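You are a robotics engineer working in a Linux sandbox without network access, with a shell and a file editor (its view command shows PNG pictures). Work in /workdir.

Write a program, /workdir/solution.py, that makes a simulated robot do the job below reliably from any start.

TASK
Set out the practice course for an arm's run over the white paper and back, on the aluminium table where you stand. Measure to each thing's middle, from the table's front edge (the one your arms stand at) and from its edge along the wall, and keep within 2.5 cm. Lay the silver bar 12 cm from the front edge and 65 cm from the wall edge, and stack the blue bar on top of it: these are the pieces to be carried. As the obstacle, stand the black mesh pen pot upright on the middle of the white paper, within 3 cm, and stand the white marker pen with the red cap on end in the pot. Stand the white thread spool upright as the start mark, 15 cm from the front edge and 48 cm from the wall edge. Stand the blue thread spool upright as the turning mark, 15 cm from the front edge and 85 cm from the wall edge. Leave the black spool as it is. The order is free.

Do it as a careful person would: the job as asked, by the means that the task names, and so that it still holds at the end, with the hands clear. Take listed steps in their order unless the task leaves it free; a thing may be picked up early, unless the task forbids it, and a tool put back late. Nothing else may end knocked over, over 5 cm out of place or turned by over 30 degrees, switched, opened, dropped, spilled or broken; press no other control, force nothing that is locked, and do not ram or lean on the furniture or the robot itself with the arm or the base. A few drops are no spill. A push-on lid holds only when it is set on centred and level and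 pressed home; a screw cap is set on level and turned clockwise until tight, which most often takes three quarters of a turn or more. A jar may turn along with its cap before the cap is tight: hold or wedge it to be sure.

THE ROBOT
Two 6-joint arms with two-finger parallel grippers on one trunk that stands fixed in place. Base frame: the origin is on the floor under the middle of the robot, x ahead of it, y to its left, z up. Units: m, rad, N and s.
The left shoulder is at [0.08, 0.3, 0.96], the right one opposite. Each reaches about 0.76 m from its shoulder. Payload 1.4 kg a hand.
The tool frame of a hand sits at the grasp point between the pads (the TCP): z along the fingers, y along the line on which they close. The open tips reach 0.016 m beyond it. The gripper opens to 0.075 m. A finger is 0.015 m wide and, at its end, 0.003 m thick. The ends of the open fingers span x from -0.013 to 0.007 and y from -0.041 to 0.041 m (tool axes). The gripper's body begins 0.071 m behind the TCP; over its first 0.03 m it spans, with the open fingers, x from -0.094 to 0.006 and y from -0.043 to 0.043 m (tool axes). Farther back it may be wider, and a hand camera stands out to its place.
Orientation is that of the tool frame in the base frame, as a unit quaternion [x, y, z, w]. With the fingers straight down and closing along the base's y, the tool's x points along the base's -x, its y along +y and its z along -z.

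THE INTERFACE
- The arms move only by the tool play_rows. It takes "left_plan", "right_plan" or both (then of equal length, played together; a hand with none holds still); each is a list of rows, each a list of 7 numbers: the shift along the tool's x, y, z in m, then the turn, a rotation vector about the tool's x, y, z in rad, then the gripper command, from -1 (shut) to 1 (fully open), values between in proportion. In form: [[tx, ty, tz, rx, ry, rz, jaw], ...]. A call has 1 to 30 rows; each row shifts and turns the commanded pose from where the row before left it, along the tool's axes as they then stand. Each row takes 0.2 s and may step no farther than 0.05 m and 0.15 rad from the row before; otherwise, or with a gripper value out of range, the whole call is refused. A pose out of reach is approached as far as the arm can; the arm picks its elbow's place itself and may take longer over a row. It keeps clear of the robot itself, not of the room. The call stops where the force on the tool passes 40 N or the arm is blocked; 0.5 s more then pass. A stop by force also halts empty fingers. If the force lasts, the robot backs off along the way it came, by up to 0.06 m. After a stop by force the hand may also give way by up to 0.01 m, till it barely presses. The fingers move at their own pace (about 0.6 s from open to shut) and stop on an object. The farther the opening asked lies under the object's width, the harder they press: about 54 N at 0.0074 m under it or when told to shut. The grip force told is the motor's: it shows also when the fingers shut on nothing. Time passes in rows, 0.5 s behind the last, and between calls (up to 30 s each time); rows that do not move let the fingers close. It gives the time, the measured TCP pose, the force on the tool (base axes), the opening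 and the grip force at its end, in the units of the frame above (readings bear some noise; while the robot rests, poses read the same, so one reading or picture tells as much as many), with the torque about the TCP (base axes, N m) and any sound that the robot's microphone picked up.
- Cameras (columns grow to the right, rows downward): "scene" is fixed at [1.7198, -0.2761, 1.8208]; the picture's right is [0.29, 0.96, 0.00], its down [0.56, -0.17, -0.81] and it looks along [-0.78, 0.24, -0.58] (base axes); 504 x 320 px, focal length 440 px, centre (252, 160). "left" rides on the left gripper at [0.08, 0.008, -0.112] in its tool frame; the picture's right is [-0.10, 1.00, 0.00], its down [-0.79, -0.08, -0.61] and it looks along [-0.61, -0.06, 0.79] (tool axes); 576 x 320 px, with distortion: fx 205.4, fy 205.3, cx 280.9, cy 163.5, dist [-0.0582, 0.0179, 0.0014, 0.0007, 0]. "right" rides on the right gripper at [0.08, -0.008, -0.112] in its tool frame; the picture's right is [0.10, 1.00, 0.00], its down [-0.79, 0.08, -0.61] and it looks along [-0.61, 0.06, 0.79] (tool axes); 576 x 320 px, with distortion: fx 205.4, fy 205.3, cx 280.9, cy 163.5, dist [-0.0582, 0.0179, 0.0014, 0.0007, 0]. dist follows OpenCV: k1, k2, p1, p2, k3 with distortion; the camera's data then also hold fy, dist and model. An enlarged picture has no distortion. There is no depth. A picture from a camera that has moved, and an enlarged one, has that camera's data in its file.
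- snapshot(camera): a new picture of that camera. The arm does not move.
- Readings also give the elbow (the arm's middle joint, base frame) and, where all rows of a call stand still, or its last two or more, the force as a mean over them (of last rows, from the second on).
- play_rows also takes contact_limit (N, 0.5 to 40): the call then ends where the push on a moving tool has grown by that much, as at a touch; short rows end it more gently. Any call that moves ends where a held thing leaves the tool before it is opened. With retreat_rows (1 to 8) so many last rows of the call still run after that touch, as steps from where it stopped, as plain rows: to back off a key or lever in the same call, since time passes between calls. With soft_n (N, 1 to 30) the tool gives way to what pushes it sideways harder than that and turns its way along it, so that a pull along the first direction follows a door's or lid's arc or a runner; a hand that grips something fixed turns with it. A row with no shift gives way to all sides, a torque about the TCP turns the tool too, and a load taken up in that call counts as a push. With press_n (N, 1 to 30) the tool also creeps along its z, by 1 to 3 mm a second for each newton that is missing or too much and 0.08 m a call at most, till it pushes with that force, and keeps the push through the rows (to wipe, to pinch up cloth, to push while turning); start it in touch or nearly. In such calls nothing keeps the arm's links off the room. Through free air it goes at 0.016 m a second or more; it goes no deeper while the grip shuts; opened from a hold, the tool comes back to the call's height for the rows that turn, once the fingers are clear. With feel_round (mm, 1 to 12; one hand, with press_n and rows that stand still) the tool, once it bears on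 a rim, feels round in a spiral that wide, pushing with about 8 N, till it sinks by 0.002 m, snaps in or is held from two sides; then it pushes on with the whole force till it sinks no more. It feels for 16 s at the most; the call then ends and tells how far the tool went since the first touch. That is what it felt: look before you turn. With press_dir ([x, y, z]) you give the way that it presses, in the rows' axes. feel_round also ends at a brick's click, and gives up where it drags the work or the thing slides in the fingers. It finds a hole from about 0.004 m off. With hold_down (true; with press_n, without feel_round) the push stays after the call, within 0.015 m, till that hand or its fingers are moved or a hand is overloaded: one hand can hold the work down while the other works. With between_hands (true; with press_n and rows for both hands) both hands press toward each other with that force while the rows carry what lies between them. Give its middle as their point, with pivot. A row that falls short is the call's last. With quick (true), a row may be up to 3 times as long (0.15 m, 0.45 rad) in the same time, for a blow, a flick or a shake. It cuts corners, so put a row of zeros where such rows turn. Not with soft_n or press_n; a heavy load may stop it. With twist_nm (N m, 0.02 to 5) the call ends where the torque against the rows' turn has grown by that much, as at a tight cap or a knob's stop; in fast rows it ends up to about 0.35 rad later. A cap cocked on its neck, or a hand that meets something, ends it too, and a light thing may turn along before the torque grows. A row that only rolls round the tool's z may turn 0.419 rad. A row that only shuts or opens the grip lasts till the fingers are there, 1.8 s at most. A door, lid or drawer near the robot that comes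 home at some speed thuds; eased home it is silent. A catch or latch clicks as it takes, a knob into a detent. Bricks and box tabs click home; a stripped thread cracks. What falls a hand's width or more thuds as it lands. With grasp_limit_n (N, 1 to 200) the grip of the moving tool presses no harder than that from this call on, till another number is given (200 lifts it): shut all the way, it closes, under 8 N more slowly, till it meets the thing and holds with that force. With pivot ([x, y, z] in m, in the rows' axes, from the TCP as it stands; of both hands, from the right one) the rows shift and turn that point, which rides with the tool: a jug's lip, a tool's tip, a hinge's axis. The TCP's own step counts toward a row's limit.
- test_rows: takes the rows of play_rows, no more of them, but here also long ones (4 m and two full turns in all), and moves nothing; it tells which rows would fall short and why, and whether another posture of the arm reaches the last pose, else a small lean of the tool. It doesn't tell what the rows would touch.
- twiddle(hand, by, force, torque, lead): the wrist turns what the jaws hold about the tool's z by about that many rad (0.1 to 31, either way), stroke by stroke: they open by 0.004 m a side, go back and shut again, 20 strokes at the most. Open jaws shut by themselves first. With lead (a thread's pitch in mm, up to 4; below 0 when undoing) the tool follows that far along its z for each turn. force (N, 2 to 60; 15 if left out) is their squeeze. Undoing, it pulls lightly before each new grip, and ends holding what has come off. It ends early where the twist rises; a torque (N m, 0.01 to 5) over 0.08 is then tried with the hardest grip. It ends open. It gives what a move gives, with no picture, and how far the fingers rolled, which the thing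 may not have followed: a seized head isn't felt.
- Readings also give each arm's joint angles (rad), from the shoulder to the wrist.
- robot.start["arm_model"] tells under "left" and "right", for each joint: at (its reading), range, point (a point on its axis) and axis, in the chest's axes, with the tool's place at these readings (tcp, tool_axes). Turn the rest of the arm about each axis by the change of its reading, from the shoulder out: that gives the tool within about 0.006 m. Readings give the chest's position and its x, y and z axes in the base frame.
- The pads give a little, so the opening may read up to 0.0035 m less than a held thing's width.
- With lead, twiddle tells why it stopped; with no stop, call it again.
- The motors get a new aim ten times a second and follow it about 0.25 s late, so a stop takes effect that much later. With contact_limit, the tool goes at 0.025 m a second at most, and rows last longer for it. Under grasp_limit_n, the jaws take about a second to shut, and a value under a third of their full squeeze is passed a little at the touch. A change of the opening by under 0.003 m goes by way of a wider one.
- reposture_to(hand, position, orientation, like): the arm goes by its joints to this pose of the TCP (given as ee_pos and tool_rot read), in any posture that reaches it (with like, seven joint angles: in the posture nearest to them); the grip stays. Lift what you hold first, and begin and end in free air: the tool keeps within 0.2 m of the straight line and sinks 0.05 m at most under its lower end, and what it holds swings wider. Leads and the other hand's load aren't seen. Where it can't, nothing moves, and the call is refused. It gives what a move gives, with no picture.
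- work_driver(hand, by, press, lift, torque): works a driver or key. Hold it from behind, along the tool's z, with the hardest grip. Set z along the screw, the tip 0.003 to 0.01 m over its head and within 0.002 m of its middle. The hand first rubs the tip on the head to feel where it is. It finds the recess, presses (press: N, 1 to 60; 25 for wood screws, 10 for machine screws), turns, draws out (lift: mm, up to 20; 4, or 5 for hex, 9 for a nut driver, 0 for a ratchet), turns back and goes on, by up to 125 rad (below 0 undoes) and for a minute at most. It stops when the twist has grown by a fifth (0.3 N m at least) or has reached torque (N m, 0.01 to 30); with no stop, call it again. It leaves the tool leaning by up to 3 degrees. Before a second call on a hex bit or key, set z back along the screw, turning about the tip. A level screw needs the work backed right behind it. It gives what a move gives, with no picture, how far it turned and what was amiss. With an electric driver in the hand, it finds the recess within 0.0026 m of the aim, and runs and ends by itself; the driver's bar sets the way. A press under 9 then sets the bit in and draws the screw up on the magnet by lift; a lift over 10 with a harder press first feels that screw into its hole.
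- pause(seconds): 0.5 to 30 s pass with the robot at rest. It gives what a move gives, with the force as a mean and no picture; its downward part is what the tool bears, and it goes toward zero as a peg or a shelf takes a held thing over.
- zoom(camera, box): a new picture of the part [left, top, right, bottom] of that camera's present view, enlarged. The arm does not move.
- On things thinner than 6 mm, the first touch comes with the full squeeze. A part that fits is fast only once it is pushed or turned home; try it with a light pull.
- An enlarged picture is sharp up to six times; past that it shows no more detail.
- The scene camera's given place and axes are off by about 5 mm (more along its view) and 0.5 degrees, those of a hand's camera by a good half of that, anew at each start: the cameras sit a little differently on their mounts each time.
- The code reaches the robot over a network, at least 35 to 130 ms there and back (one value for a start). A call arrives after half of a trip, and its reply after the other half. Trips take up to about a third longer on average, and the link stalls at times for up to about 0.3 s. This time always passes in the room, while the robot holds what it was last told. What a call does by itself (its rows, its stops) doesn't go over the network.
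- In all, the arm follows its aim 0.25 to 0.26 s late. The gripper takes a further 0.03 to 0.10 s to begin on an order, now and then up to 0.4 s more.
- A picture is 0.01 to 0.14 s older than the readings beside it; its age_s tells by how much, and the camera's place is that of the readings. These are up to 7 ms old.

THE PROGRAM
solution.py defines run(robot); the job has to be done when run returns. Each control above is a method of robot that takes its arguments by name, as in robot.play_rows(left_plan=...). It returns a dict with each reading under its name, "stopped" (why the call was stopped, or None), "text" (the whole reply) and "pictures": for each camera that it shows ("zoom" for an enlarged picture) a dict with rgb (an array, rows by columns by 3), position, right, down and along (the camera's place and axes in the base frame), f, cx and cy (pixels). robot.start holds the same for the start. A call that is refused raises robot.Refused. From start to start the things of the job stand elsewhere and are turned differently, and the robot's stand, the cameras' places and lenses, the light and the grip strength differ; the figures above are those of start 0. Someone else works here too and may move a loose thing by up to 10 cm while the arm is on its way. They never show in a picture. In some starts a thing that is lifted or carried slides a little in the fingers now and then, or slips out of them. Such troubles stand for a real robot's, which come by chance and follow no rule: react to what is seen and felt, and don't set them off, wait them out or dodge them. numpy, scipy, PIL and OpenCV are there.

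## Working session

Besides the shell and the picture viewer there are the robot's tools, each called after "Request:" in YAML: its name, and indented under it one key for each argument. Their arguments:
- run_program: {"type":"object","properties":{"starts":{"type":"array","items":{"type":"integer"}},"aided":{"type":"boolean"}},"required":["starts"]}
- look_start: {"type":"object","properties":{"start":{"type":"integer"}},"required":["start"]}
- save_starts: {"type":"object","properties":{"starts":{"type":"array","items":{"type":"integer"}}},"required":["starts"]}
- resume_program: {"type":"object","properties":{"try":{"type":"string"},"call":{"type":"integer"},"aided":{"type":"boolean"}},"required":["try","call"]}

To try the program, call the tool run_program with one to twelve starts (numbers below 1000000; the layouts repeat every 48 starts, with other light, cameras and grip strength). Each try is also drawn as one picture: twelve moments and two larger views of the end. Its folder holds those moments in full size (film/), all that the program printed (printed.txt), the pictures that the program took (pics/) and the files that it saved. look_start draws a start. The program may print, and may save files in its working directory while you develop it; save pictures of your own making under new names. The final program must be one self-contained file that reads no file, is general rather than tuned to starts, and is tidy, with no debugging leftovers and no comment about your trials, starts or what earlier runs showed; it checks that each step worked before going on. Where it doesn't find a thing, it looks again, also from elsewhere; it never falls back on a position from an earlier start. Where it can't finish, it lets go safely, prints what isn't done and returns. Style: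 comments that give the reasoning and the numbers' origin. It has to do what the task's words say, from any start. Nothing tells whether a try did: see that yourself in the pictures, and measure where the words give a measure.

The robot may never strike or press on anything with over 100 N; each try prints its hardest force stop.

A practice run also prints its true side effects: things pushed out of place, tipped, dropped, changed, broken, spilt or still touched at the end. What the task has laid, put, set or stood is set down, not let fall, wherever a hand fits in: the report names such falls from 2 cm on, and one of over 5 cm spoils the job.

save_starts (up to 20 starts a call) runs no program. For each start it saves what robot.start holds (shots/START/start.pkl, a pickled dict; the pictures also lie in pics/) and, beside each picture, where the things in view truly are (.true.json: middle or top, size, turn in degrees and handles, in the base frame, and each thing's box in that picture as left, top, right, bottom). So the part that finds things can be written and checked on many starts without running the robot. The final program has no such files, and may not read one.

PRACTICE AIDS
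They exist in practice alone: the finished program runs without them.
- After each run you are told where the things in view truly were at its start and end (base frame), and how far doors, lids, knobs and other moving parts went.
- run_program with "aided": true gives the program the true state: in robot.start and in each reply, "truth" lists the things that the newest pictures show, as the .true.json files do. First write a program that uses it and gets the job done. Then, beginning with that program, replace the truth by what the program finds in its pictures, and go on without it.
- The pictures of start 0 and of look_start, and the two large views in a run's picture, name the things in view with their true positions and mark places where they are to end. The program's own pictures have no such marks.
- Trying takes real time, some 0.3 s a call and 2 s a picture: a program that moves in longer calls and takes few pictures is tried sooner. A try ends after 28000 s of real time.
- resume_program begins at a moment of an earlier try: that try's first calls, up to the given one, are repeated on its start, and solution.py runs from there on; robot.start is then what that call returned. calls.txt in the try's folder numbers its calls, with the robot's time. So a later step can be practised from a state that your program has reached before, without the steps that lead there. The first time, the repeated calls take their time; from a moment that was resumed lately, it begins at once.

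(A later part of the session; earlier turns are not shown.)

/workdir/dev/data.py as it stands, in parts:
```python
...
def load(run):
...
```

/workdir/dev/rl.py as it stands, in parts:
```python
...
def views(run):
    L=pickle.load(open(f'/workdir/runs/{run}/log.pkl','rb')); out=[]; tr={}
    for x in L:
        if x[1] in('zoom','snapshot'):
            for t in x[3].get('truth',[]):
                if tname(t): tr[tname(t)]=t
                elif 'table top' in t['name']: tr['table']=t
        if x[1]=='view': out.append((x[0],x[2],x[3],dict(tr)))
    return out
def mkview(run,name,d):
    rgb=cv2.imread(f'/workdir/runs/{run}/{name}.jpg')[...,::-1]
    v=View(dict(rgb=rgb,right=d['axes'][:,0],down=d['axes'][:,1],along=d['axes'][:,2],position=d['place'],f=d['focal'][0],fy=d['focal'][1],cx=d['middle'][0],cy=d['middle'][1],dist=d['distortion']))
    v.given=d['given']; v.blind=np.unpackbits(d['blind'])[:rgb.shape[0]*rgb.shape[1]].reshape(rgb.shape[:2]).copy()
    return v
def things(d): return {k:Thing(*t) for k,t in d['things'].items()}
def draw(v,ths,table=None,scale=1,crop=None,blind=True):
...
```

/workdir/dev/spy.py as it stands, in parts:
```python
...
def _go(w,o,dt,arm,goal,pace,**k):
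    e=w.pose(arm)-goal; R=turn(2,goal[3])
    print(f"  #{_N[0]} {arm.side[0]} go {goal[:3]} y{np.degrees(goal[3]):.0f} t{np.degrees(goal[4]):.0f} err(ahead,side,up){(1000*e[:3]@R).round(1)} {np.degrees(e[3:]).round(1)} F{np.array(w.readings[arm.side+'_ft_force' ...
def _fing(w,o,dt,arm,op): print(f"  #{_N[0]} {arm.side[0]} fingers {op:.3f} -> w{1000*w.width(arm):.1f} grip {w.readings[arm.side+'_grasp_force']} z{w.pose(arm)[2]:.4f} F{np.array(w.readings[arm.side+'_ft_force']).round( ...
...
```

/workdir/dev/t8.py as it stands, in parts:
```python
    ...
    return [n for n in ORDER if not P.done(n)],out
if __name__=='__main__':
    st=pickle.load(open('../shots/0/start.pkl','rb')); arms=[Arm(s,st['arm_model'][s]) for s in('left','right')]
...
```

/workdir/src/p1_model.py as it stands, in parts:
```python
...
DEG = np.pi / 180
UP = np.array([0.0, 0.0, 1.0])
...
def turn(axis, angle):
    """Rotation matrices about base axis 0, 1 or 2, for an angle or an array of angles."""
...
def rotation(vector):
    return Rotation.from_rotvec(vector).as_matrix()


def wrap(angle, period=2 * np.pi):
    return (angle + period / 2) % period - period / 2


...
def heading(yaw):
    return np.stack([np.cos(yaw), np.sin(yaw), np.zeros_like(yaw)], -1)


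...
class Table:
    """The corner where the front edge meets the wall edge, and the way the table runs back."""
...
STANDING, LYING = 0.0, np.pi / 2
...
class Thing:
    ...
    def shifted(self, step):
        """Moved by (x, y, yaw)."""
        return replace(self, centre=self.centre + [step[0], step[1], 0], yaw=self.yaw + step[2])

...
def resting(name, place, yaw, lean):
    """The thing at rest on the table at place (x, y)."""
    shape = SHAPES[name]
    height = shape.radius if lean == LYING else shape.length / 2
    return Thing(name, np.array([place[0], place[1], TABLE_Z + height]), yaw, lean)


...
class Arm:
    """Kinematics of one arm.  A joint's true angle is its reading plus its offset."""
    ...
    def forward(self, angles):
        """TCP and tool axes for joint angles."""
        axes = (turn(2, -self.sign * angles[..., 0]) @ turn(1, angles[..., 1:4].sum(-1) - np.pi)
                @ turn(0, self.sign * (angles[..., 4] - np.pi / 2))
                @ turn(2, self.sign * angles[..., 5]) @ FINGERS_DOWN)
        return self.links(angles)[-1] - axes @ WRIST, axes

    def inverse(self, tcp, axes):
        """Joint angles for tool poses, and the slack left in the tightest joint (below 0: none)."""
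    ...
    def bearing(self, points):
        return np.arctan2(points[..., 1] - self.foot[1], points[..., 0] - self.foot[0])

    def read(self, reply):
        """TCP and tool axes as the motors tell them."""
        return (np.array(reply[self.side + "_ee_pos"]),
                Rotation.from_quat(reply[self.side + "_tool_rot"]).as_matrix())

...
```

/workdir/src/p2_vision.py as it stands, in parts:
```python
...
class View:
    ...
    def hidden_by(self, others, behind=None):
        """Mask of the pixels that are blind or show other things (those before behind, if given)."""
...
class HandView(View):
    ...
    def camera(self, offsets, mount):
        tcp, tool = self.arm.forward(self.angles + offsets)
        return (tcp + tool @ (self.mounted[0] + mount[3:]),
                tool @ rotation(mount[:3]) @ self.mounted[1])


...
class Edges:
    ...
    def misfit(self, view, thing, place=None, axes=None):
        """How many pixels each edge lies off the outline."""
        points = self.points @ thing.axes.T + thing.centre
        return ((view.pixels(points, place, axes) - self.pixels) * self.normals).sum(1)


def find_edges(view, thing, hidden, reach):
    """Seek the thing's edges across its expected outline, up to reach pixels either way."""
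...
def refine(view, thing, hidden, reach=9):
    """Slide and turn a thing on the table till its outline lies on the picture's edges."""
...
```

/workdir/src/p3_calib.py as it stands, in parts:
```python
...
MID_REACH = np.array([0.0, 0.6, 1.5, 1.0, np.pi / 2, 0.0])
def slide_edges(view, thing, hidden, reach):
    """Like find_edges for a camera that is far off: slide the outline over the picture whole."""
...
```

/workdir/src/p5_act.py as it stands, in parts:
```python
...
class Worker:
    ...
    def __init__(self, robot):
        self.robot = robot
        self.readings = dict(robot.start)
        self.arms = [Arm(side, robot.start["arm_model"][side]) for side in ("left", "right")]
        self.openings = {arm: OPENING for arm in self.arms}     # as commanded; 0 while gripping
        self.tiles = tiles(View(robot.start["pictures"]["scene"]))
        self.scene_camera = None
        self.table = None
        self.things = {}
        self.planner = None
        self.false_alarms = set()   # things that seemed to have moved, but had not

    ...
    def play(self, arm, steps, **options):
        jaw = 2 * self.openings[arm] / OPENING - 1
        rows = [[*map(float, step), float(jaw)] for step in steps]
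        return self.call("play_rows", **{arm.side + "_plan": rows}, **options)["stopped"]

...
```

View /workdir/view/a.png

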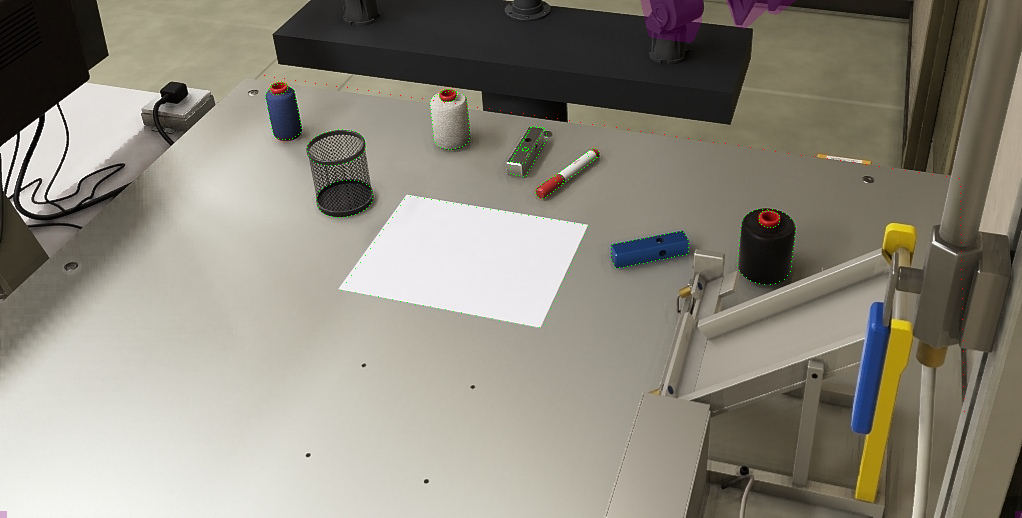

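```bash
cd /workdir; python3 - <<'E'
exec(open('/workdir/dev/rl.py').read())
ims=[]
for run,ns in (('010_start8',(47,74,116)),('010_start3',(181,))):
  V=views(run)
  for n,name,d,tr in V:
    if n in ns and 'scene' not in name:
        v=mkview(run,name,d); T=things(d)
        ims.append(draw(v,T.values(),Table(*d['table'])))
        for k,t in T.items():
            f,e=refine(v,t,v.hidden_by([o for o in T.values() if o is not t],t))
            if e.visible>.2: print(run,n,k,'sup %.2f vis %.2f'%(e.support,e.visible),1000*(f.centre-t.centre)[:2])
  print([x[1] for x in V][:30])
cv2.imwrite('view/a.png',np.vstack([np.hstack(ims[:2]),np.hstack(ims[2:4])]))
E
```

```text
010_start8 47 paper sup 0.61 vis 0.47 [17.358 -4.137]
010_start8 47 silver bar sup 0.97 vis 1.00 [16.688 -8.982]
010_start8 74 paper sup 0.62 vis 0.46 [15.085 -4.707]
010_start8 74 silver bar sup 0.96 vis 1.00 [15.15  -8.331]
010_start8 116 black spool sup 0.23 vis 0.93 [38.012  3.09 ]
010_start8 116 blue bar sup 0.02 vis 1.00 [0. 0.]
['v004_left', 'v006_left', 'v008_left', 'v010_left', 'v012_left', 'v014_left', 'v017_right', 'v019_right', 'v021_right', 'v023_right', 'v025_right', 'v035_scene', 'v046_scene', 'v047_left', 'v048_left', 'v062_scene', 'v073_scene', 'v074_left', 'v082_left', 'v089_left', 'v092_left', 'v105_scene', 'v115_scene', 'v116_left', 'v117_left']
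010_start3 181 blue spool sup 0.86 vis 0.74 [  8.267 -49.496]
010_start3 181 pot sup 0.92 vis 0.50 [14.052 -8.252]
['v004_left', 'v006_left', 'v008_left', 'v010_left', 'v012_left', 'v014_left', 'v017_right', 'v019_right', 'v021_right', 'v023_right', 'v025_right', 'v032_scene', 'v040_scene', 'v041_left', 'v049_left', 'v054_left', 'v057_left', 'v067_scene', 'v074_scene', 'v075_left', 'v079_left', 'v086_left', 'v091_left', 'v102_scene', 'v109_scene', 'v110_left', 'v116_left', 'v121_left', 'v123_left', 'v135_scene']
```

View /workdir/view/a.png

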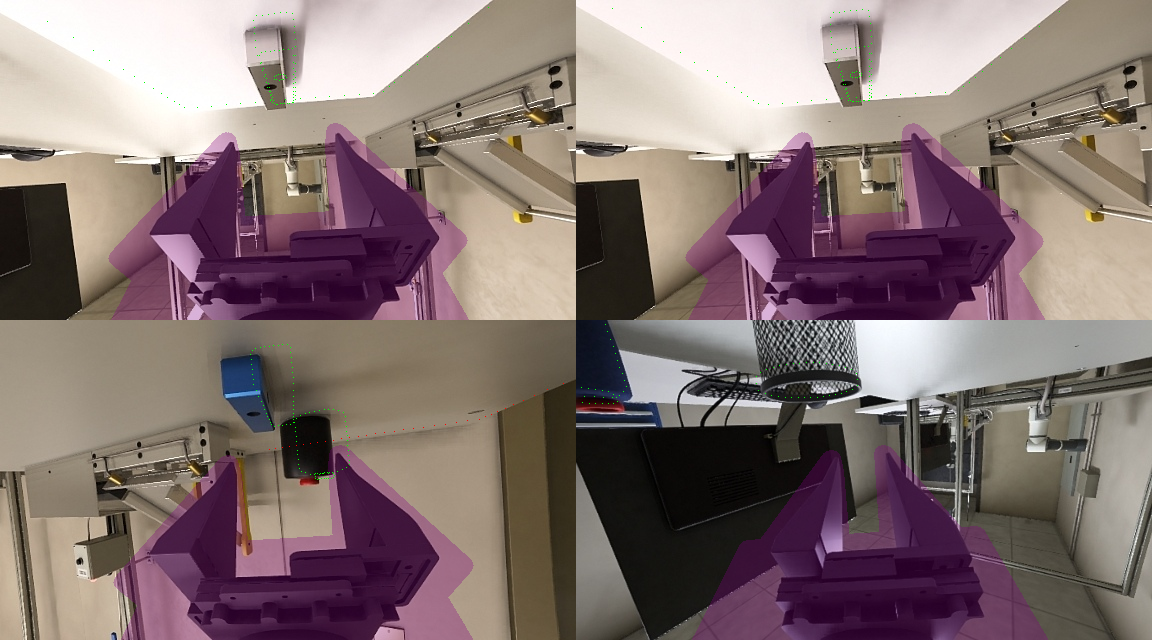

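```bash
cd /workdir; cat > dev/t10.py <<'E'
"""true camera pose for every hand view of aided runs"""
exec(open('/workdir/dev/rl.py').read())
import os
def truth_things(tr,mapped):
    o={}
    for n,t in tr.items():
        if n=='table': continue
        c=np.array(t['centre'],float); yaw=np.radians(t.get('yaw') or 0)+(np.pi/2 if 'bar' in n else 0)
        if n=='paper': k=np.array(t['corners']); yaw=np.arctan2(*(k[1]-k[0])[1::-1])-np.pi/2; c=k.mean(0)
        lying=n in('marker','blue bar','silver bar')
        th=resting(n,c,yaw,LYING*lying)
        if n=='blue bar' and abs(c[2]-.8875)<.002: th=replace(th,centre=th.centre+.025*UP)
        if abs(th.centre[2]-c[2])>.0025: continue
        if lying and n in mapped and abs(wrap(mapped[n].yaw-th.yaw))>1.6: th=th.shifted([0,0,np.pi])
        o[n]=th
    return o
def fitcam(v,T,arm,ang,mounted):
    def cam(x):
        tcp,tool=arm.forward(ang+arm.offsets+x)
        return tcp+tool@(mounted[0]+arm.mount[3:]),tool@rotation(arm.mount[:3])@mounted[1]
    x=np.zeros(6)
    for reach,tol in ((45,12),(20,5),(6,2),(3,1.2),(3,1)):
        v.place,v.axes=cam(x); S=[]
        for n,t in T.items():
            hid=v.hidden_by([o for o in T.values() if o is not t],t)
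            if reach<10: e=find_edges(v,t,hid,min(reach,4)); g=e.support>.5 and e.visible>.25
            else: e=slide_edges(v,t,v.blind,reach); g=e and e.support>.7 and e.visible>.5
            if g: S.append((t,e))
        if not S: return None
        def res(x):
            m=np.concatenate([e.misfit(v,t,*cam(x)) for t,e in S])/tol
            return np.r_[.3*np.sign(m)*np.sqrt(np.log1p(m*m)),x/(4*DEG)]
        f=least_squares(res,x,x_scale=.01); x=f.x
    m=np.concatenate([e.misfit(v,t,*cam(x)) for t,e in S])
    return x,cam(x),[t.name for t,e in S],np.median(abs(m)),f.jac.T@f.jac
if __name__=='__main__':
  for run in sys.argv[1:]:
    L=pickle.load(open(f'/workdir/runs/{run}/log.pkl','rb')); V=views(run)
    model=pickle.load(open('/workdir/shots/0/start.pkl','rb'))['arm_model']
    cal=[x for x in V if x[2]['table']][0]; first=[x for x in V if 'scene' in x[1]][0]
    out=[]
    for n,name,d,tr in V:
        if 'scene' in name: continue
        side=name.split('_')[1]; arm=Arm(side,model[side]); arm.offsets,arm.mount=cal[2]['arms'][side]
        rd=[x[3] for x in L if x[1]=='play_rows' and x[0]<n][-1]
        if rd[side+'_grasp_force']>5: continue
        tcp,tool=arm.read(rd); ang=arm.inverse(tcp,tool)[0]
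        mounted=tool.T@(d['given'][0]-tcp),tool.T@d['given'][1]
        v=mkview(run,name,d); T=truth_things(tr if d['table'] else first[3],things(d if d['table'] else cal[2]))
        r=fitcam(v,T,arm,ang,mounted)
        if r is None: print(run,name,'none'); continue
        x,cam,names,med,H=r
        p0,a0=arm.forward(ang+arm.offsets); p1,a1=arm.forward(ang+arm.offsets+x)
        yaw=np.arctan2(-a0[0,1],a0[1,1]); tilt=np.arctan2(a0[:,2]@heading(yaw),-a0[2,2])
        print(run[4:],name[:6],'aside%4.0f tilt%3.0f r%.2f'%(np.degrees(yaw-arm.bearing(p0)),np.degrees(tilt),np.linalg.norm((p0-arm.foot)[:2])),'dTCP',(1000*(p1-p0)).round(0),'drot',np.degrees(Rotation.from_matrix(a1@a0.T).as_rotvec()@turn(2,yaw)).round(1),'q',np.degrees(x+arm.offsets).round(1),len(names),'%.1f'%med)
        out.append(dict(n=n,side=side,ang=ang,x=x+arm.offsets,mount=arm.mount,cam=cam,names=names,med=med,H=H,mounted=mounted))
    pickle.dump(out,open(f'/workdir/runs/{run}/truecam.pkl','wb'))
E
export OMP_NUM_THREADS=1; python3 dev/t10.py 010_start8 010_start3 > view/o1.txt & python3 dev/t10.py 010_start12 > view/o2.txt; wait; cat view/o1.txt view/o2.txt
```

```text
start8 v004_l aside   9 tilt 19 r0.32 dTCP [-19.   5.  11.] drot [ 0.9 -0.7  2. ] q [-1.9 -4.   1.2 -2.1 -1.7  2. ] 2 0.5
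start8 v006_l aside  -1 tilt 20 r0.32 dTCP [-8. 11.  3.] drot [ 0.  -0.8  0.5] q [-1.4 -4.3  3.6 -4.3 -2.9  1.4] 8 0.5
start8 v008_l aside -56 tilt 29 r0.38 dTCP [-9. 11.  2.] drot [ 0.5 -0.   0.2] q [-1.3 -3.6  3.2 -3.6 -2.8  0.8] 5 0.3
start8 v010_l aside  -1 tilt 44 r0.48 dTCP [ 4. -6.  5.] drot [ 2.6 -1.1 -1.3] q [ 1.8 -1.2 -0.1 -4.2 -0.7  0.9] 2 1.0
start8 v012_l aside  60 tilt 25 r0.39 dTCP [-9.  6.  2.] drot [-0.1 -0.1  0.5] q [ 0.5 -4.1  4.  -4.2 -2.2  3.2] 5 0.3
start8 v014_l aside   6 tilt 28 r0.42 dTCP [-7.  5.  1.] drot [ 0.3 -0.2  0.5] q [ 0.7 -3.7  3.9 -4.6 -1.9  3.1] 6 0.4
start8 v017_r aside   8 tilt 14 r0.31 dTCP [-0.  4. -2.] drot [ 0.2 -0.3  0.4] q [-0.   0.1  0.2  0.3 -0.1 -2.9] 7 0.6
start8 v019_r aside  62 tilt 25 r0.37 dTCP [0. 7. 2.] drot [-0.   0.2  0.7] q [ 0.4  0.5 -1.1  1.4  0.2 -2.7] 5 0.4
start8 v021_r aside   6 tilt 39 r0.47 dTCP [-0.  6. -1.] drot [0.2 0.1 0.6] q [-0.1  0.8 -1.   1.1 -0.1 -3. ] 6 0.5
start8 v023_r aside -54 tilt 24 r0.38 dTCP [ 0.  4. -2.] drot [0.3 0.1 0.5] q [-0.3  0.6 -0.5  0.6 -0.3 -3.3] 5 0.4
start8 v025_r aside  -0 tilt 23 r0.41 dTCP [-1.  4. -1.] drot [ 0.2 -0.1  0.4] q [-0.4  0.7 -0.8  1.  -0.2 -3.2] 5 0.5
start8 v047_l aside  22 tilt 50 r0.62 dTCP [-6. 14. -5.] drot [0.9 0.5 1.8] q [-0.1 -3.8  5.7 -5.4 -1.2  3.1] 2 0.8
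start8 v048_l aside  22 tilt 50 r0.62 dTCP [-6. 14. -5.] drot [0.8 0.4 1.8] q [-0.1 -3.8  5.8 -5.4 -1.2  3.1] 2 0.8
start8 v074_l aside  23 tilt 51 r0.62 dTCP [-6. 13. -4.] drot [0.8 0.4 1.9] q [-0.1 -3.6  5.5 -5.3 -1.1  3.2] 2 0.7
start8 v116_l aside  68 tilt 54 r0.54 dTCP [-16.  13.  -3.] drot [1.5 1.5 3. ] q [-1.  -2.8  3.4 -0.9 -3.3  5.5] 1 0.4
start8 v117_l aside  68 tilt 54 r0.54 dTCP [-16.  13.  -3.] drot [1.5 1.5 3. ] q [-1.  -2.8  3.4 -0.9 -3.3  5.5] 1 0.3
start3 v004_l aside   8 tilt 16 r0.32 dTCP [-2.  2.  1.] drot [-0.3 -0.   0.3] q [-0.3 -0.1 -0.5 -0.1 -0.4  2.2] 2 0.4
start3 v006_l aside  -2 tilt 16 r0.31 dTCP [-1.  2. -1.] drot [ 0.1 -0.4  0.5] q [ 0.1 -0.7  0.5 -0.9  0.1  2.6] 7 0.5
start3 v008_l aside -57 tilt 25 r0.37 dTCP [-1.  1.  0.] drot [ 0.2 -0.   0.2] q [ 0.1 -0.6  0.3 -0.6  0.1  2.4] 4 0.4
start3 v010_l aside  -1 tilt 41 r0.48 dTCP [  6. -13.   3.] drot [ 2.4 -1.6 -1.5] q [ 2.4  0.8 -1.5 -1.6  2.2  1.3] 2 1.1
start3 v012_l aside  59 tilt 25 r0.38 dTCP [ 2.  1. -1.] drot [ 0.1 -0.2  0.3] q [ 0.2  0.2 -0.5 -0.3  0.3  2.5] 5 0.4
start3 v014_l aside   6 tilt 25 r0.41 dTCP [-1.  0. -3.] drot [ 0.7 -0.2  0.3] q [ 0.6 -0.5  0.8 -1.1  0.9  2.7] 5 0.3
start3 v017_r aside   4 tilt 14 r0.31 dTCP [ 1.  3. -1.] drot [-0.1 -0.4 -0. ] q [ 0.5  0.2  0.2 -0.1  1.3  0.4] 7 0.5
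start3 v019_r aside  60 tilt 24 r0.37 dTCP [1. 4. 1.] drot [-0.3  0.   0.3] q [ 0.7  0.1 -0.2  0.4  1.4  0.4] 4 0.3
start3 v021_r aside   3 tilt 39 r0.48 dTCP [ 2.  4. -0.] drot [-0.2 -0.2  0.3] q [ 0.5  0.7 -0.5  0.3  1.4 -0. ] 6 0.5
start3 v023_r aside -56 tilt 26 r0.38 dTCP [ 2.  3. -2.] drot [ 0.1 -0.4  0.2] q [ 0.4  0.6 -0.2  0.   1.4  0.1] 5 0.4
start3 v025_r aside  -4 tilt 23 r0.40 dTCP [ 1.  4. -2.] drot [-0.7 -0.1  0.1] q [ 0.7  0.9 -0.5  0.3  2.   0.3] 6 0.4
start3 v041_l aside  22 tilt 51 r0.61 dTCP [ 1.  3. -2.] drot [ 0.4 -0.2  0.8] q [ 0.2  0.1 -0.1 -0.6  0.7  2.6] 2 0.3
start3 v075_l aside  -4 tilt 50 r0.46 dTCP [-7.  3.  2.] drot [-0.9  0.1  0.1] q [-0.8 -1.3  0.4  0.4 -1.3  2.4] 2 0.2
start3 v110_l aside  81 tilt 10 r0.36 dTCP [ 3.  4. -1.] drot [-0.1 -0.4  0.4] q [-0.2  0.3 -0.8 -0.3  0.3  2.3] 2 0.4
start3 v143_l aside   0 tilt 31 r0.51 dTCP [-1.  2. -3.] drot [0.6 0.1 0.4] q [ 0.5 -0.8  1.3 -1.1  0.9  2.6] 3 0.3
010_start3 v181_left none
010_start3 v182_left none
010_start3 v202_left none
start3 v238_r aside  -0 tilt 15 r0.38 dTCP [0. 3. 2.] drot [-0.1 -0.4 -0.1] q [ 0.5 -0.1 -0.1  0.6  1.4  0.6] 3 0.4
start3 v271_l aside  15 tilt 15 r0.46 dTCP [ 0.  3. -2.] drot [ 0.1 -0.3  0.4] q [ 0.  -0.6  1.1 -1.4  0.2  2.5] 5 0.4
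start12 v004_l aside   5 tilt 13 r0.30 dTCP [-2. -6.  7.] drot [-0.3 -0.3 -1.5] q [-0.3 -0.7 -0.5  3.2  0.8 -0.5] 1 0.5
start12 v006_l aside  -4 tilt 13 r0.31 dTCP [ 4. -6. -2.] drot [ 0.2 -0.3 -0.5] q [ 0.3  1.2 -0.5  1.3  1.6  0.9] 7 0.6
start12 v008_l aside -59 tilt 23 r0.36 dTCP [  2. -11.   2.] drot [ 0.5  0.4 -0.5] q [ 1.4  0.6 -1.   1.8  2.2  2.1] 2 0.3
start12 v010_l aside  -2 tilt 38 r0.47 dTCP [ 4. -6. -1.] drot [ 0.1 -0.2 -1.1] q [-0.2  1.6 -1.4  1.9  1.  -0. ] 3 0.5
start12 v012_l aside  57 tilt 25 r0.37 dTCP [ 2. -4.  1.] drot [ 0.1  0.1 -0.8] q [-0.5  1.5 -1.8  2.5  1.1 -0.2] 4 0.5
start12 v014_l aside   4 tilt 22 r0.40 dTCP [ 2. -3. -1.] drot [ 0.3  0.1 -1. ] q [-0.6  1.4 -1.5  2.4  1.2 -0.4] 5 0.4
start12 v017_r aside   5 tilt 18 r0.32 dTCP [-6. -5.  2.] drot [-0.1 -0.2 -1.2] q [ 0.4 -3.3  3.  -3.7  1.4 -0.1] 6 0.6
start12 v019_r aside  60 tilt 26 r0.38 dTCP [-9. -5.  4.] drot [-0.4  0.3 -1. ] q [ 0.4 -3.8  3.6 -3.9  1.6 -0.3] 6 0.3
start12 v021_r aside   3 tilt 43 r0.48 dTCP [-6. -7.  2.] drot [-0.1  0.2 -1.2] q [ 0.8 -3.2  3.1 -3.5  1.8  0.1] 5 0.5
start12 v023_r aside -56 tilt 28 r0.39 dTCP [-6. -2.  1.] drot [ 0.  -0.2 -1.1] q [ 1.5 -2.9  3.1 -3.6  1.7  1. ] 5 0.4
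start12 v025_r aside  -3 tilt 27 r0.42 dTCP [-4. -1.  1.] drot [-0.3 -0.1 -1. ] q [ 1.6 -2.5  2.5 -3.8  2.1  0.7] 5 0.4
start12 v041_l aside-120 tilt  5 r0.33 dTCP [ 3. -2. -1.] drot [ 0.1  0.4 -0.5] q [-0.7  1.1 -0.8  1.7  1.6 -0. ] 2 0.6
start12 v073_l aside  18 tilt 45 r0.59 dTCP [ 1. -7.  2.] drot [-0.8  0.2 -0.9] q [-0.5  1.3 -2.1  3.   0.3  0.6] 2 0.4
start12 v108_l aside   0 tilt 15 r0.43 dTCP [ 3. -4. -1.] drot [ 0.4  0.2 -0.9] q [-0.4  2.1 -2.5  2.9  1.5 -0.2] 4 0.3
start12 v142_l aside  -3 tilt 56 r0.61 dTCP [-2. -3.  1.] drot [ 0.   0.2 -0. ] q [-0.4  0.6 -0.9  2.8  1.6  0.6] 1 0.2
start12 v177_r aside  -0 tilt 20 r0.38 dTCP [-10.  -5.   5.] drot [-0.6  0.1 -1.6] q [ 1.  -3.9  3.4 -3.2  2.1  0.6] 4 0.5
start12 v210_l aside -14 tilt 10 r0.45 dTCP [ 4. -7. -1.] drot [ 0.4 -0.5 -0.9] q [ 0.2  1.3 -1.6  1.9  1.6  0.4] 4 0.5
start12 v241_l aside  -5 tilt 15 r0.31 dTCP [ 5. -5. -2.] drot [ 0.2 -0.2 -0.5] q [ 0.1  1.5 -1.   1.5  1.5  0.8] 6 0.7
start12 v243_l aside -59 tilt 25 r0.37 dTCP [-4. -6.  6.] drot [ 0.4 -0.2 -1.3] q [ 0.2 -0.5 -0.5  2.9  1.3  0.1] 1 0.2
start12 v245_l aside  -3 tilt 40 r0.47 dTCP [-1. -5.  1.] drot [ 0.  -0.3 -0.8] q [-0.2  0.4 -0.2  1.8  1.1  0.3] 1 0.2
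start12 v247_l aside  57 tilt 25 r0.38 dTCP [-4. -3. 15.] drot [-0.5 -2.  -2.5] q [ 0.6 -1.  -1.5  2.8  2.5 -1.1] 1 0.4
start12 v249_l aside   3 tilt 24 r0.41 dTCP [-3. -4.  1.] drot [ 0.3 -0.2 -0.7] q [ 0.1  0.3 -0.2  2.1  1.7  0.4] 1 0.2
start12 v259_l aside -20 tilt 10 r0.40 dTCP [ 4. -7. -1.] drot [ 0.3  0.1 -0.9] q [ 0.2  1.9 -2.4  2.7  1.6  0.4] 4 0.7
start12 v285_l aside  -5 tilt 15 r0.31 dTCP [ 3. -5.  1.] drot [-0.5 -0.6 -0.5] q [-0.3  0.9 -1.   1.8  0.7  0.5] 3 0.7
start12 v287_l aside -60 tilt 25 r0.37 dTCP [ 4. -7.  0.] drot [ 0.  -0.6 -1. ] q [ 0.2  1.2 -1.3  2.   0.7  0.5] 2 0.2
start12 v289_l aside  -3 tilt 39 r0.47 dTCP [ 1. -7. -2.] drot [-0.  -0.3 -0.3] q [ 0.1  0.9 -0.4  1.4  1.6  0.9] 2 0.4
start12 v291_l aside  56 tilt 25 r0.38 dTCP [ 5. -4. -3.] drot [ 0.1 -0.2 -0.4] q [-0.6  1.8 -1.3  1.6  1.5  0.2] 4 0.4
start12 v293_l aside   4 tilt 24 r0.41 dTCP [-3. -3.  1.] drot [ 0.4 -0.1 -0.7] q [ 0.1  0.3 -0.2  2.1  1.7  0.4] 1 0.1
start12 v303_l aside -20 tilt 30 r0.55 dTCP [  4. -10.   2.] drot [ 0.7 -0.3 -0.2] q [ 0.5  0.7 -1.   1.9  2.3  1.2] 2 0.5
start12 v329_l aside  -4 tilt 15 r0.31 dTCP [ 5. -6.  0.] drot [-0.   0.2 -0.6] q [ 0.1  2.1 -2.2  2.6  1.4  0.8] 6 0.6
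start12 v331_l aside -59 tilt 25 r0.37 dTCP [ 4. -8.  1.] drot [ 0.3 -0.7 -0.9] q [ 0.2  0.9 -0.8  1.6  0.9  0.7] 2 0.3
start12 v333_l aside  -3 tilt 39 r0.47 dTCP [ 2. -7. -2.] drot [ 0.  -0.3 -0.4] q [ 0.   1.  -0.4  1.3  1.6  0.8] 2 0.3
start12 v335_l aside  56 tilt 25 r0.38 dTCP [ 3. -5. -1.] drot [ 0.1 -0.  -0.7] q [-0.4  1.6 -1.5  2.1  1.3  0.1] 6 0.6
start12 v337_l aside   4 tilt 24 r0.41 dTCP [ 1. -2.  0.] drot [-0.  -0.1 -0.8] q [-0.7  0.9 -0.9  2.1  1.  -0.1] 3 0.4
start12 v347_l aside  -5 tilt 41 r0.36 dTCP [ 7. -8. -2.] drot [-0.1 -0.1 -0.6] q [ 0.9  1.4 -0.7  1.4  1.9  1.4] 3 0.8
start12 v348_l aside  -5 tilt 41 r0.36 dTCP [ 7. -8. -3.] drot [-0.4  0.2 -0.7] q [ 0.8  1.9 -1.1  1.7  1.6  1.4] 4 0.7
start12 v360_l aside  -4 tilt 15 r0.31 dTCP [ 4. -6.  0.] drot [ 0.   0.1 -0.5] q [ 0.2  1.8 -1.8  2.4  1.4  0.8] 6 0.7
start12 v362_l aside -59 tilt 25 r0.37 dTCP [ 4. -7.  0.] drot [ 0.2 -0.7 -1. ] q [ 0.2  1.  -1.   1.8  0.8  0.5] 2 0.3
start12 v364_l aside  -3 tilt 39 r0.47 dTCP [ 1. -7. -2.] drot [ 0.1 -0.4 -0.3] q [ 0.1  0.9 -0.3  1.3  1.7  0.9] 2 0.3
start12 v366_l aside  57 tilt 25 r0.38 dTCP [ 2. -4. -1.] drot [-0.1 -0.1 -0.7] q [-0.5  1.2 -1.   1.8  1.2  0. ] 5 0.6
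start12 v368_l aside   4 tilt 24 r0.41 dTCP [ 0. -0.  0.] drot [-0.  -0.1 -1.2] q [-0.9  0.5 -0.4  2.1  0.7 -0.7] 2 0.4
start12 v378_l aside   3 tilt 10 r0.45 dTCP [ 8. -8.  0.] drot [-0.1 -0.1 -0.5] q [ 0.4  2.6 -3.9  3.5  1.3  1.1] 3 0.5
start12 v399_l aside  -4 tilt 15 r0.31 dTCP [ 5. -6.  1.] drot [-0.1  0.2 -0.5] q [ 0.1  2.  -2.1  2.6  1.3  0.8] 5 0.6
start12 v401_l aside -60 tilt 25 r0.37 dTCP [-4.  2. 15.] drot [-0.2 -3.2  1. ] q [-2.6 -0.9 -1.5  3.5 -1.8  0.3] 2 0.5
start12 v403_l aside  -3 tilt 40 r0.47 dTCP [-1. -5. -0.] drot [ 0.  -0.3 -0.8] q [-0.2  0.4 -0.   1.7  1.2  0.2] 1 0.2
start12 v405_l aside  57 tilt 25 r0.38 dTCP [ 2. -4. -1.] drot [-0.  -0.1 -0.7] q [-0.4  1.3 -1.1  1.8  1.3  0.1] 5 0.6
start12 v407_l aside   4 tilt 24 r0.41 dTCP [-0. -1.  1.] drot [-0.  -0.1 -1. ] q [-0.7  0.6 -0.7  2.2  0.9 -0.4] 2 0.4
start12 v417_l aside   4 tilt 10 r0.45 dTCP [ 8. -9.  0.] drot [-0.  -0.2 -0.6] q [ 0.5  2.3 -3.5  3.2  1.4  1.1] 3 0.5
start12 v448_l aside  -4 tilt 15 r0.31 dTCP [ 5. -5. -2.] drot [ 0.2 -0.2 -0.6] q [ 0.2  1.4 -0.8  1.4  1.5  0.8] 5 0.7
start12 v450_l aside -60 tilt 25 r0.37 dTCP [ 4. -8.  1.] drot [ 0.5 -0.1 -1. ] q [ 0.6  0.9 -0.9  1.7  1.5  0.8] 2 0.3
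start12 v452_l aside  -3 tilt 39 r0.47 dTCP [ 2. -7. -2.] drot [-0.  -0.3 -0.3] q [ 0.   1.  -0.4  1.3  1.6  0.8] 2 0.3
start12 v454_l aside  57 tilt 25 r0.38 dTCP [ 3. -3. -0.] drot [-0.   0.2 -0.8] q [-0.7  1.4 -1.5  2.1  1.  -0.3] 5 0.7
start12 v456_l aside   3 tilt 24 r0.41 dTCP [-1. -4.  2.] drot [-0.  -0.1 -0.5] q [-0.2  0.9 -1.3  2.6  1.3  0.6] 2 0.3
```

```bash
cd /workdir; cat > dev/t11.py <<'E'
"""global true offsets per arm, from all hand views of an aided run"""
exec(open('/workdir/dev/t10.py').read().split("if __name__")[0])
def hviews(run):
    L=pickle.load(open(f'/workdir/runs/{run}/log.pkl','rb')); V=views(run)
    model=pickle.load(open('/workdir/shots/0/start.pkl','rb'))['arm_model']
    cal=[x for x in V if x[2]['table']][0]; first=[x for x in V if 'scene' in x[1]][0]
    arms={s:Arm(s,model[s]) for s in model if s in('left','right')}
    for s,a in arms.items(): a.offsets,a.mount=cal[2]['arms'][s]
    H=[]
    for n,name,d,tr in V:
        if 'scene' in name: continue
        side=name.split('_')[1]; arm=arms[side]
        rd=[x[3] for x in L if x[1]=='play_rows' and x[0]<n][-1]
        v=mkview(run,name,d); v.__class__=HandView; v.arm=arm; v.tcp,tool=arm.read(rd); v.angles=arm.inverse(v.tcp,tool)[0]
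        v.mounted=tool.T@(d['given'][0]-v.tcp),tool.T@d['given'][1]; v.name=name; v.loaded=rd[side+'_grasp_force']>5
        v.T=truth_things(tr if d['table'] else first[3],things(d if d['table'] else cal[2])); v.d=d; v.n=n; v.tr=tr
        H.append(v)
    return arms,H,V
if __name__=='__main__':
  for run in sys.argv[1:]:
    arms,H,V=hviews(run); out={}
    for side,arm in arms.items():
        hs=[v for v in H if v.arm is arm and not v.loaded]; x=np.r_[arm.offsets,arm.mount]
        for reach,tol in ((16,4),(8,2.5),(5,2),(3,1.2),(3,1)):
            S=[]
            for v in hs:
                v.place,v.axes=v.camera(x[:6],x[6:])
                for t in v.T.values():
                    hid=v.hidden_by([o for o in v.T.values() if o is not t],t)
                    if reach<10: e=find_edges(v,t,hid,min(reach,4)); g=e.support>.5 and e.visible>.25
                    else: e=slide_edges(v,t,v.blind,reach); g=e and e.support>.7 and e.visible>.5
                    if g: S.append((v,t,e))
            def res(x):
                c={v:v.camera(x[:6],x[6:]) for v in hs}
                m=np.concatenate([e.misfit(v,t,*c[v]) for v,t,e in S])/tol
                return np.r_[.5*np.sign(m)*np.sqrt(np.log1p(m*m)),x/np.r_[[6*DEG]*6,[.4*DEG]*3,[.003]*3]]
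            x=least_squares(res,x,x_scale=np.r_[[.02]*6,[.005]*3,[.003]*3]).x
        meds=[np.median(abs(np.concatenate([e.misfit(v,t,*v.camera(x[:6],x[6:])) for w,t,e in S if w is v]))) if any(w is v for w,_,_ in S) else 9.9 for v in hs]
        tip=arm.forward(MID_REACH+x[:6])[0]-arm.forward(MID_REACH)[0]
        print(run[4:],side[0],'true',np.degrees(x[:6]).round(1),'cal',np.degrees(arm.offsets).round(1),'mount',np.degrees(x[6:9]).round(1),(1000*x[9:]).round(1),'tip',(1000*tip).round(0),'res',' '.join('%.1f'%m for m in meds[:14]))
        out[side]=x
    pickle.dump(out,open(f'/workdir/runs/{run}/trueoff.pkl','wb'))
E
export OMP_NUM_THREADS=1; python3 dev/t11.py 010_start{0,1,2,3,4,6} > view/o1.txt & python3 dev/t11.py 010_start{7,8,9,10,11,12} > view/o2.txt; wait; cat view/o1.txt view/o2.txt
```

```text
start0 l true [ 0.6  0.4 -0.4  0.6  1.6 -1.1] cal [ 0.6 -0.2  0.6  0.1  1.6 -1. ] mount [ 0.5 -0.2  0. ] [ 3.2 -0.7 -1.8] tip [-1.  2. -1.] res 1.3 0.8 0.4 0.5 0.3 0.5 0.6 0.6 0.7 0.9
start0 r true [-0.4  0.1  0.9 -0.2 -0.1  3.1] cal [-0.4 -0.1  0.8 -0.1 -0.3  3.1] mount [-0.4 -0.5  0.1] [-2.9 -2.1 -3.3] tip [-4. -0. -4.] res 0.5 0.6 0.5 0.4 0.6
start1 l true [-0.5  0.7 -0.7  0.8 -0.6 -2.2] cal [ 0.2  0.3 -0.4  1.2 -0.6 -2.1] mount [-0.2 -0.3  0. ] [ 0.6  0.8 -2.5] tip [-1.  4. -1.] res 1.1 0.7 0.6 0.6 0.5 0.7 0.4 1.1 0.9 0.5 0.8 0.7
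start1 r true [-0.5  1.9 -1.5  2.9  0.5  1.5] cal [-0.6  0.7 -0.8  3.4  0.5  1.4] mount [ 0.3  0.1 -0.1] [-4.4  3.7 -7.1] tip [-7. -3. -4.] res 0.7 0.6 0.6 0.5 0.9 1.9 0.6
start2 l true [-0.4 -1.5  3.2 -3.3 -0.6 -0.1] cal [ 0.3 -1.3  1.7 -2.3 -0.7 -0.2] mount [ 0.3 -0.9 -0. ] [-0.1  0.2 -3.8] tip [-1.  1. -4.] res 0.8 0.8 1.0 0.6 1.2 0.7 1.1 0.6 0.9 1.5 1.7 0.8 1.2 9.9
start2 r true [-0.6  0.6  0.6  0.7 -0.2  1. ] cal [-0.8  0.6  0.   1.6 -0.   1.2] mount [-0. -0. -0.] [-6.9  1.5  0.8] tip [-7. -3. -6.] res 0.6 0.5 0.6 0.4 1.0 0.8 0.4
start3 l true [-0.2  0.4 -0.7 -0.1 -0.   2.3] cal [ 0.3 -0.  -0.5 -0.2 -0.   2.4] mount [-0.  -0.7  0.1] [ 3.9 -2.2 -4.6] tip [ 4. -0.  0.] res 0.9 0.5 0.7 0.6 0.4 0.5 0.8 0.9 1.0 0.8 0.8 0.8 0.5 0.9
start3 r true [-0.   0.7 -0.4  0.5  1.  -0.1] cal [-0.   0.3 -0.2  0.6  1.1 -0.1] mount [-0.2 -0.1 -0.2] [ 0.2  4.9 -6.9] tip [-1. -3. -2.] res 0.6 0.5 0.6 0.4 0.6 0.7
start4 l true [-0.1  0.1 -0.3 -0.2  0.2  1.9] cal [-0.  -0.2  0.1 -0.7  0.3  1.8] mount [ 0.1 -0.4  0. ] [ 1.2  0.2 -1.6] tip [ 2. -0.  0.] res 0.8 0.6 0.7 0.5 0.8 0.8 0.7 0.7 0.8 0.4 0.3 0.9
start4 r true [ 0.2  0.  -0.4 -0.1  0.9 -1.3] cal [ 0.3 -0.3  0.4 -0.8  1.  -1.3] mount [ 0.1 -0.7 -0.2] [ 4.5  3.9 -3.5] tip [ 3. -2.  1.] res 0.6 0.7 0.6 0.4 0.4 0.7 0.7 0.9 0.6
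start6 l true [ 0.6 -2.1  4.1 -5.6  0.7  0.2] cal [ 0.8 -0.5  0.6 -3.6  0.7  0.2] mount [ 0.1 -0.9 -0.1] [ 2.1  2.1 -1.8] tip [ 5. -2. -5.] res 0.9 0.6 0.5 0.7 0.4 0.7 1.0 9.9 0.7 1.3 1.4 0.2
start6 r true [-0.3 -0.1  0.8 -0.5 -0.1 -0.6] cal [-0.7  1.  -1.2  0.4  0.1 -0.5] mount [ 0.4 -0.  -0.1] [-0.7  1.7 -5.5] tip [-2. -2. -3.] res 0.8 0.6 0.5 0.4 0.3 0.5 0.7
start7 l true [-0.4  0.4 -0.6  0.5 -0.9  0. ] cal [-0.1  0.1 -0.5  0.6 -1.1  0. ] mount [-0.  -0.1 -0. ] [ 0.4  1.9 -1.7] tip [ 0. -0. -0.] res 1.8 0.7 0.7 0.7 0.6 0.5 0.6 0.7 1.2 1.0 0.8
start7 r true [ 0.1  1.  -0.3  1.3  1.6  1.1] cal [-0.2  0.2  0.2  1.4  1.6  1. ] mount [ 0.2  0.1 -0.1] [-1.6  3.2 -3.7] tip [-5. -3. -4.] res 0.7 0.4 0.5 0.4 0.7 0.6
start8 l true [-0.2 -2.8  3.6 -5.3 -2.6  2.3] cal [ 0.5 -1.6  1.2 -4.  -2.5  2.7] mount [ 0.7 -0.1 -0.1] [ 6.   3.2 -5.7] tip [ 7. -8.  2.] res 0.7 1.1 0.5 0.8 0.5 0.9 9.9 9.9 0.8 9.9 9.9
start8 r true [-0.3  0.4 -0.2  0.7 -0.2 -3.3] cal [-0.8  0.4 -0.6  1.1 -0.  -3.3] mount [-0.1 -0.2 -0. ] [-2.4 -0.2 -3.6] tip [-2. -4. -1.] res 0.6 0.6 0.6 0.5 0.6
start9 l true [ 0.6 -0.2  0.  -1.4  1.   0.2] cal [ 0.8 -0.7  0.7 -1.9  1.   0.2] mount [ 0.2 -1.  -0.1] [ 8.7  2.1 -1.9] tip [ 6. -1.  0.] res 0.6 0.7 0.8 0.6 0.6 0.7 0.9 0.6 0.5 1.8 0.9 0.8 1.0 0.7
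start9 r true [-0.6  1.  -0.8  1.1 -1.1 -4.6] cal [-0.8  0.9 -0.9  1.3 -1.1 -4.5] mount [ 0.4 -0.2 -0.1] [-2.5  2.6  1.1] tip [-2. -4. -3.] res 0.6 0.6 0.6 0.5 0.6 0.9 0.8
start10 l true [-0.8  3.3 -4.6  5.9  0.   2.1] cal [-0.6  1.4 -1.   3.5  0.3  2.4] mount [0.2 0.  0.1] [-6.6 -2.6  0.9] tip [-6.  4.  0.] res 9.9 0.6 1.1 1.2 0.8 1.0 0.7 9.9 1.1 2.3 9.9
start10 r true [ 0.5 -0.6  0.9 -1.1  1.4  2.3] cal [ 0.8 -0.5  0.6 -0.9  1.3  2.2] mount [-0.  -0.4 -0.1] [-0.4  2.8 -1.5] tip [1. 1. 0.] res 0.9 0.6 0.5 0.4 0.4 0.5 0.8
start11 l true [ 0.2  1.  -0.9  1.   0.5 -2.1] cal [-0.   0.2 -0.2  0.8  0.4 -2.2] mount [ 0.2 -0.1 -0.1] [-0.1  2.1 -2. ] tip [-1.  1. -2.] res 9.9 1.0 1.0 0.4 0.5 0.6 0.8 1.5 0.8 0.9
start11 r true [-0.6  0.4  0.6  0.1 -0.7  3.3] cal [-0.6  0.4 -0.1  0.7 -0.9  3.5] mount [-0.4 -0.3  0.1] [-2.3 -3.5 -4.6] tip [-4.  1. -4.] res 0.7 0.5 0.6 0.4 0.7 0.5 0.7
start12 l true [0.  0.5 1.2 0.4 1.2 0.5] cal [-0.8  0.5 -0.4  2.1  1.3  0.5] mount [-0.1  0.3 -0.1] [-8.2  1.5 -4.7] tip [-9.  3. -7.] res 0.9 0.8 0.3 0.8 0.5 1.2 1.1 1.2 1.1 1.7 0.9 0.8 0.7 0.4
start12 r true [ 0.8 -1.8  2.1 -4.   1.3  0.1] cal [ 1.2 -1.7  1.8 -3.9  1.1 -0.5] mount [ 0.1 -0.3 -0.1] [ 7.2  1.9 -7.5] tip [8. 2. 2.] res 0.8 0.7 0.5 0.3 1.1 0.9
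```

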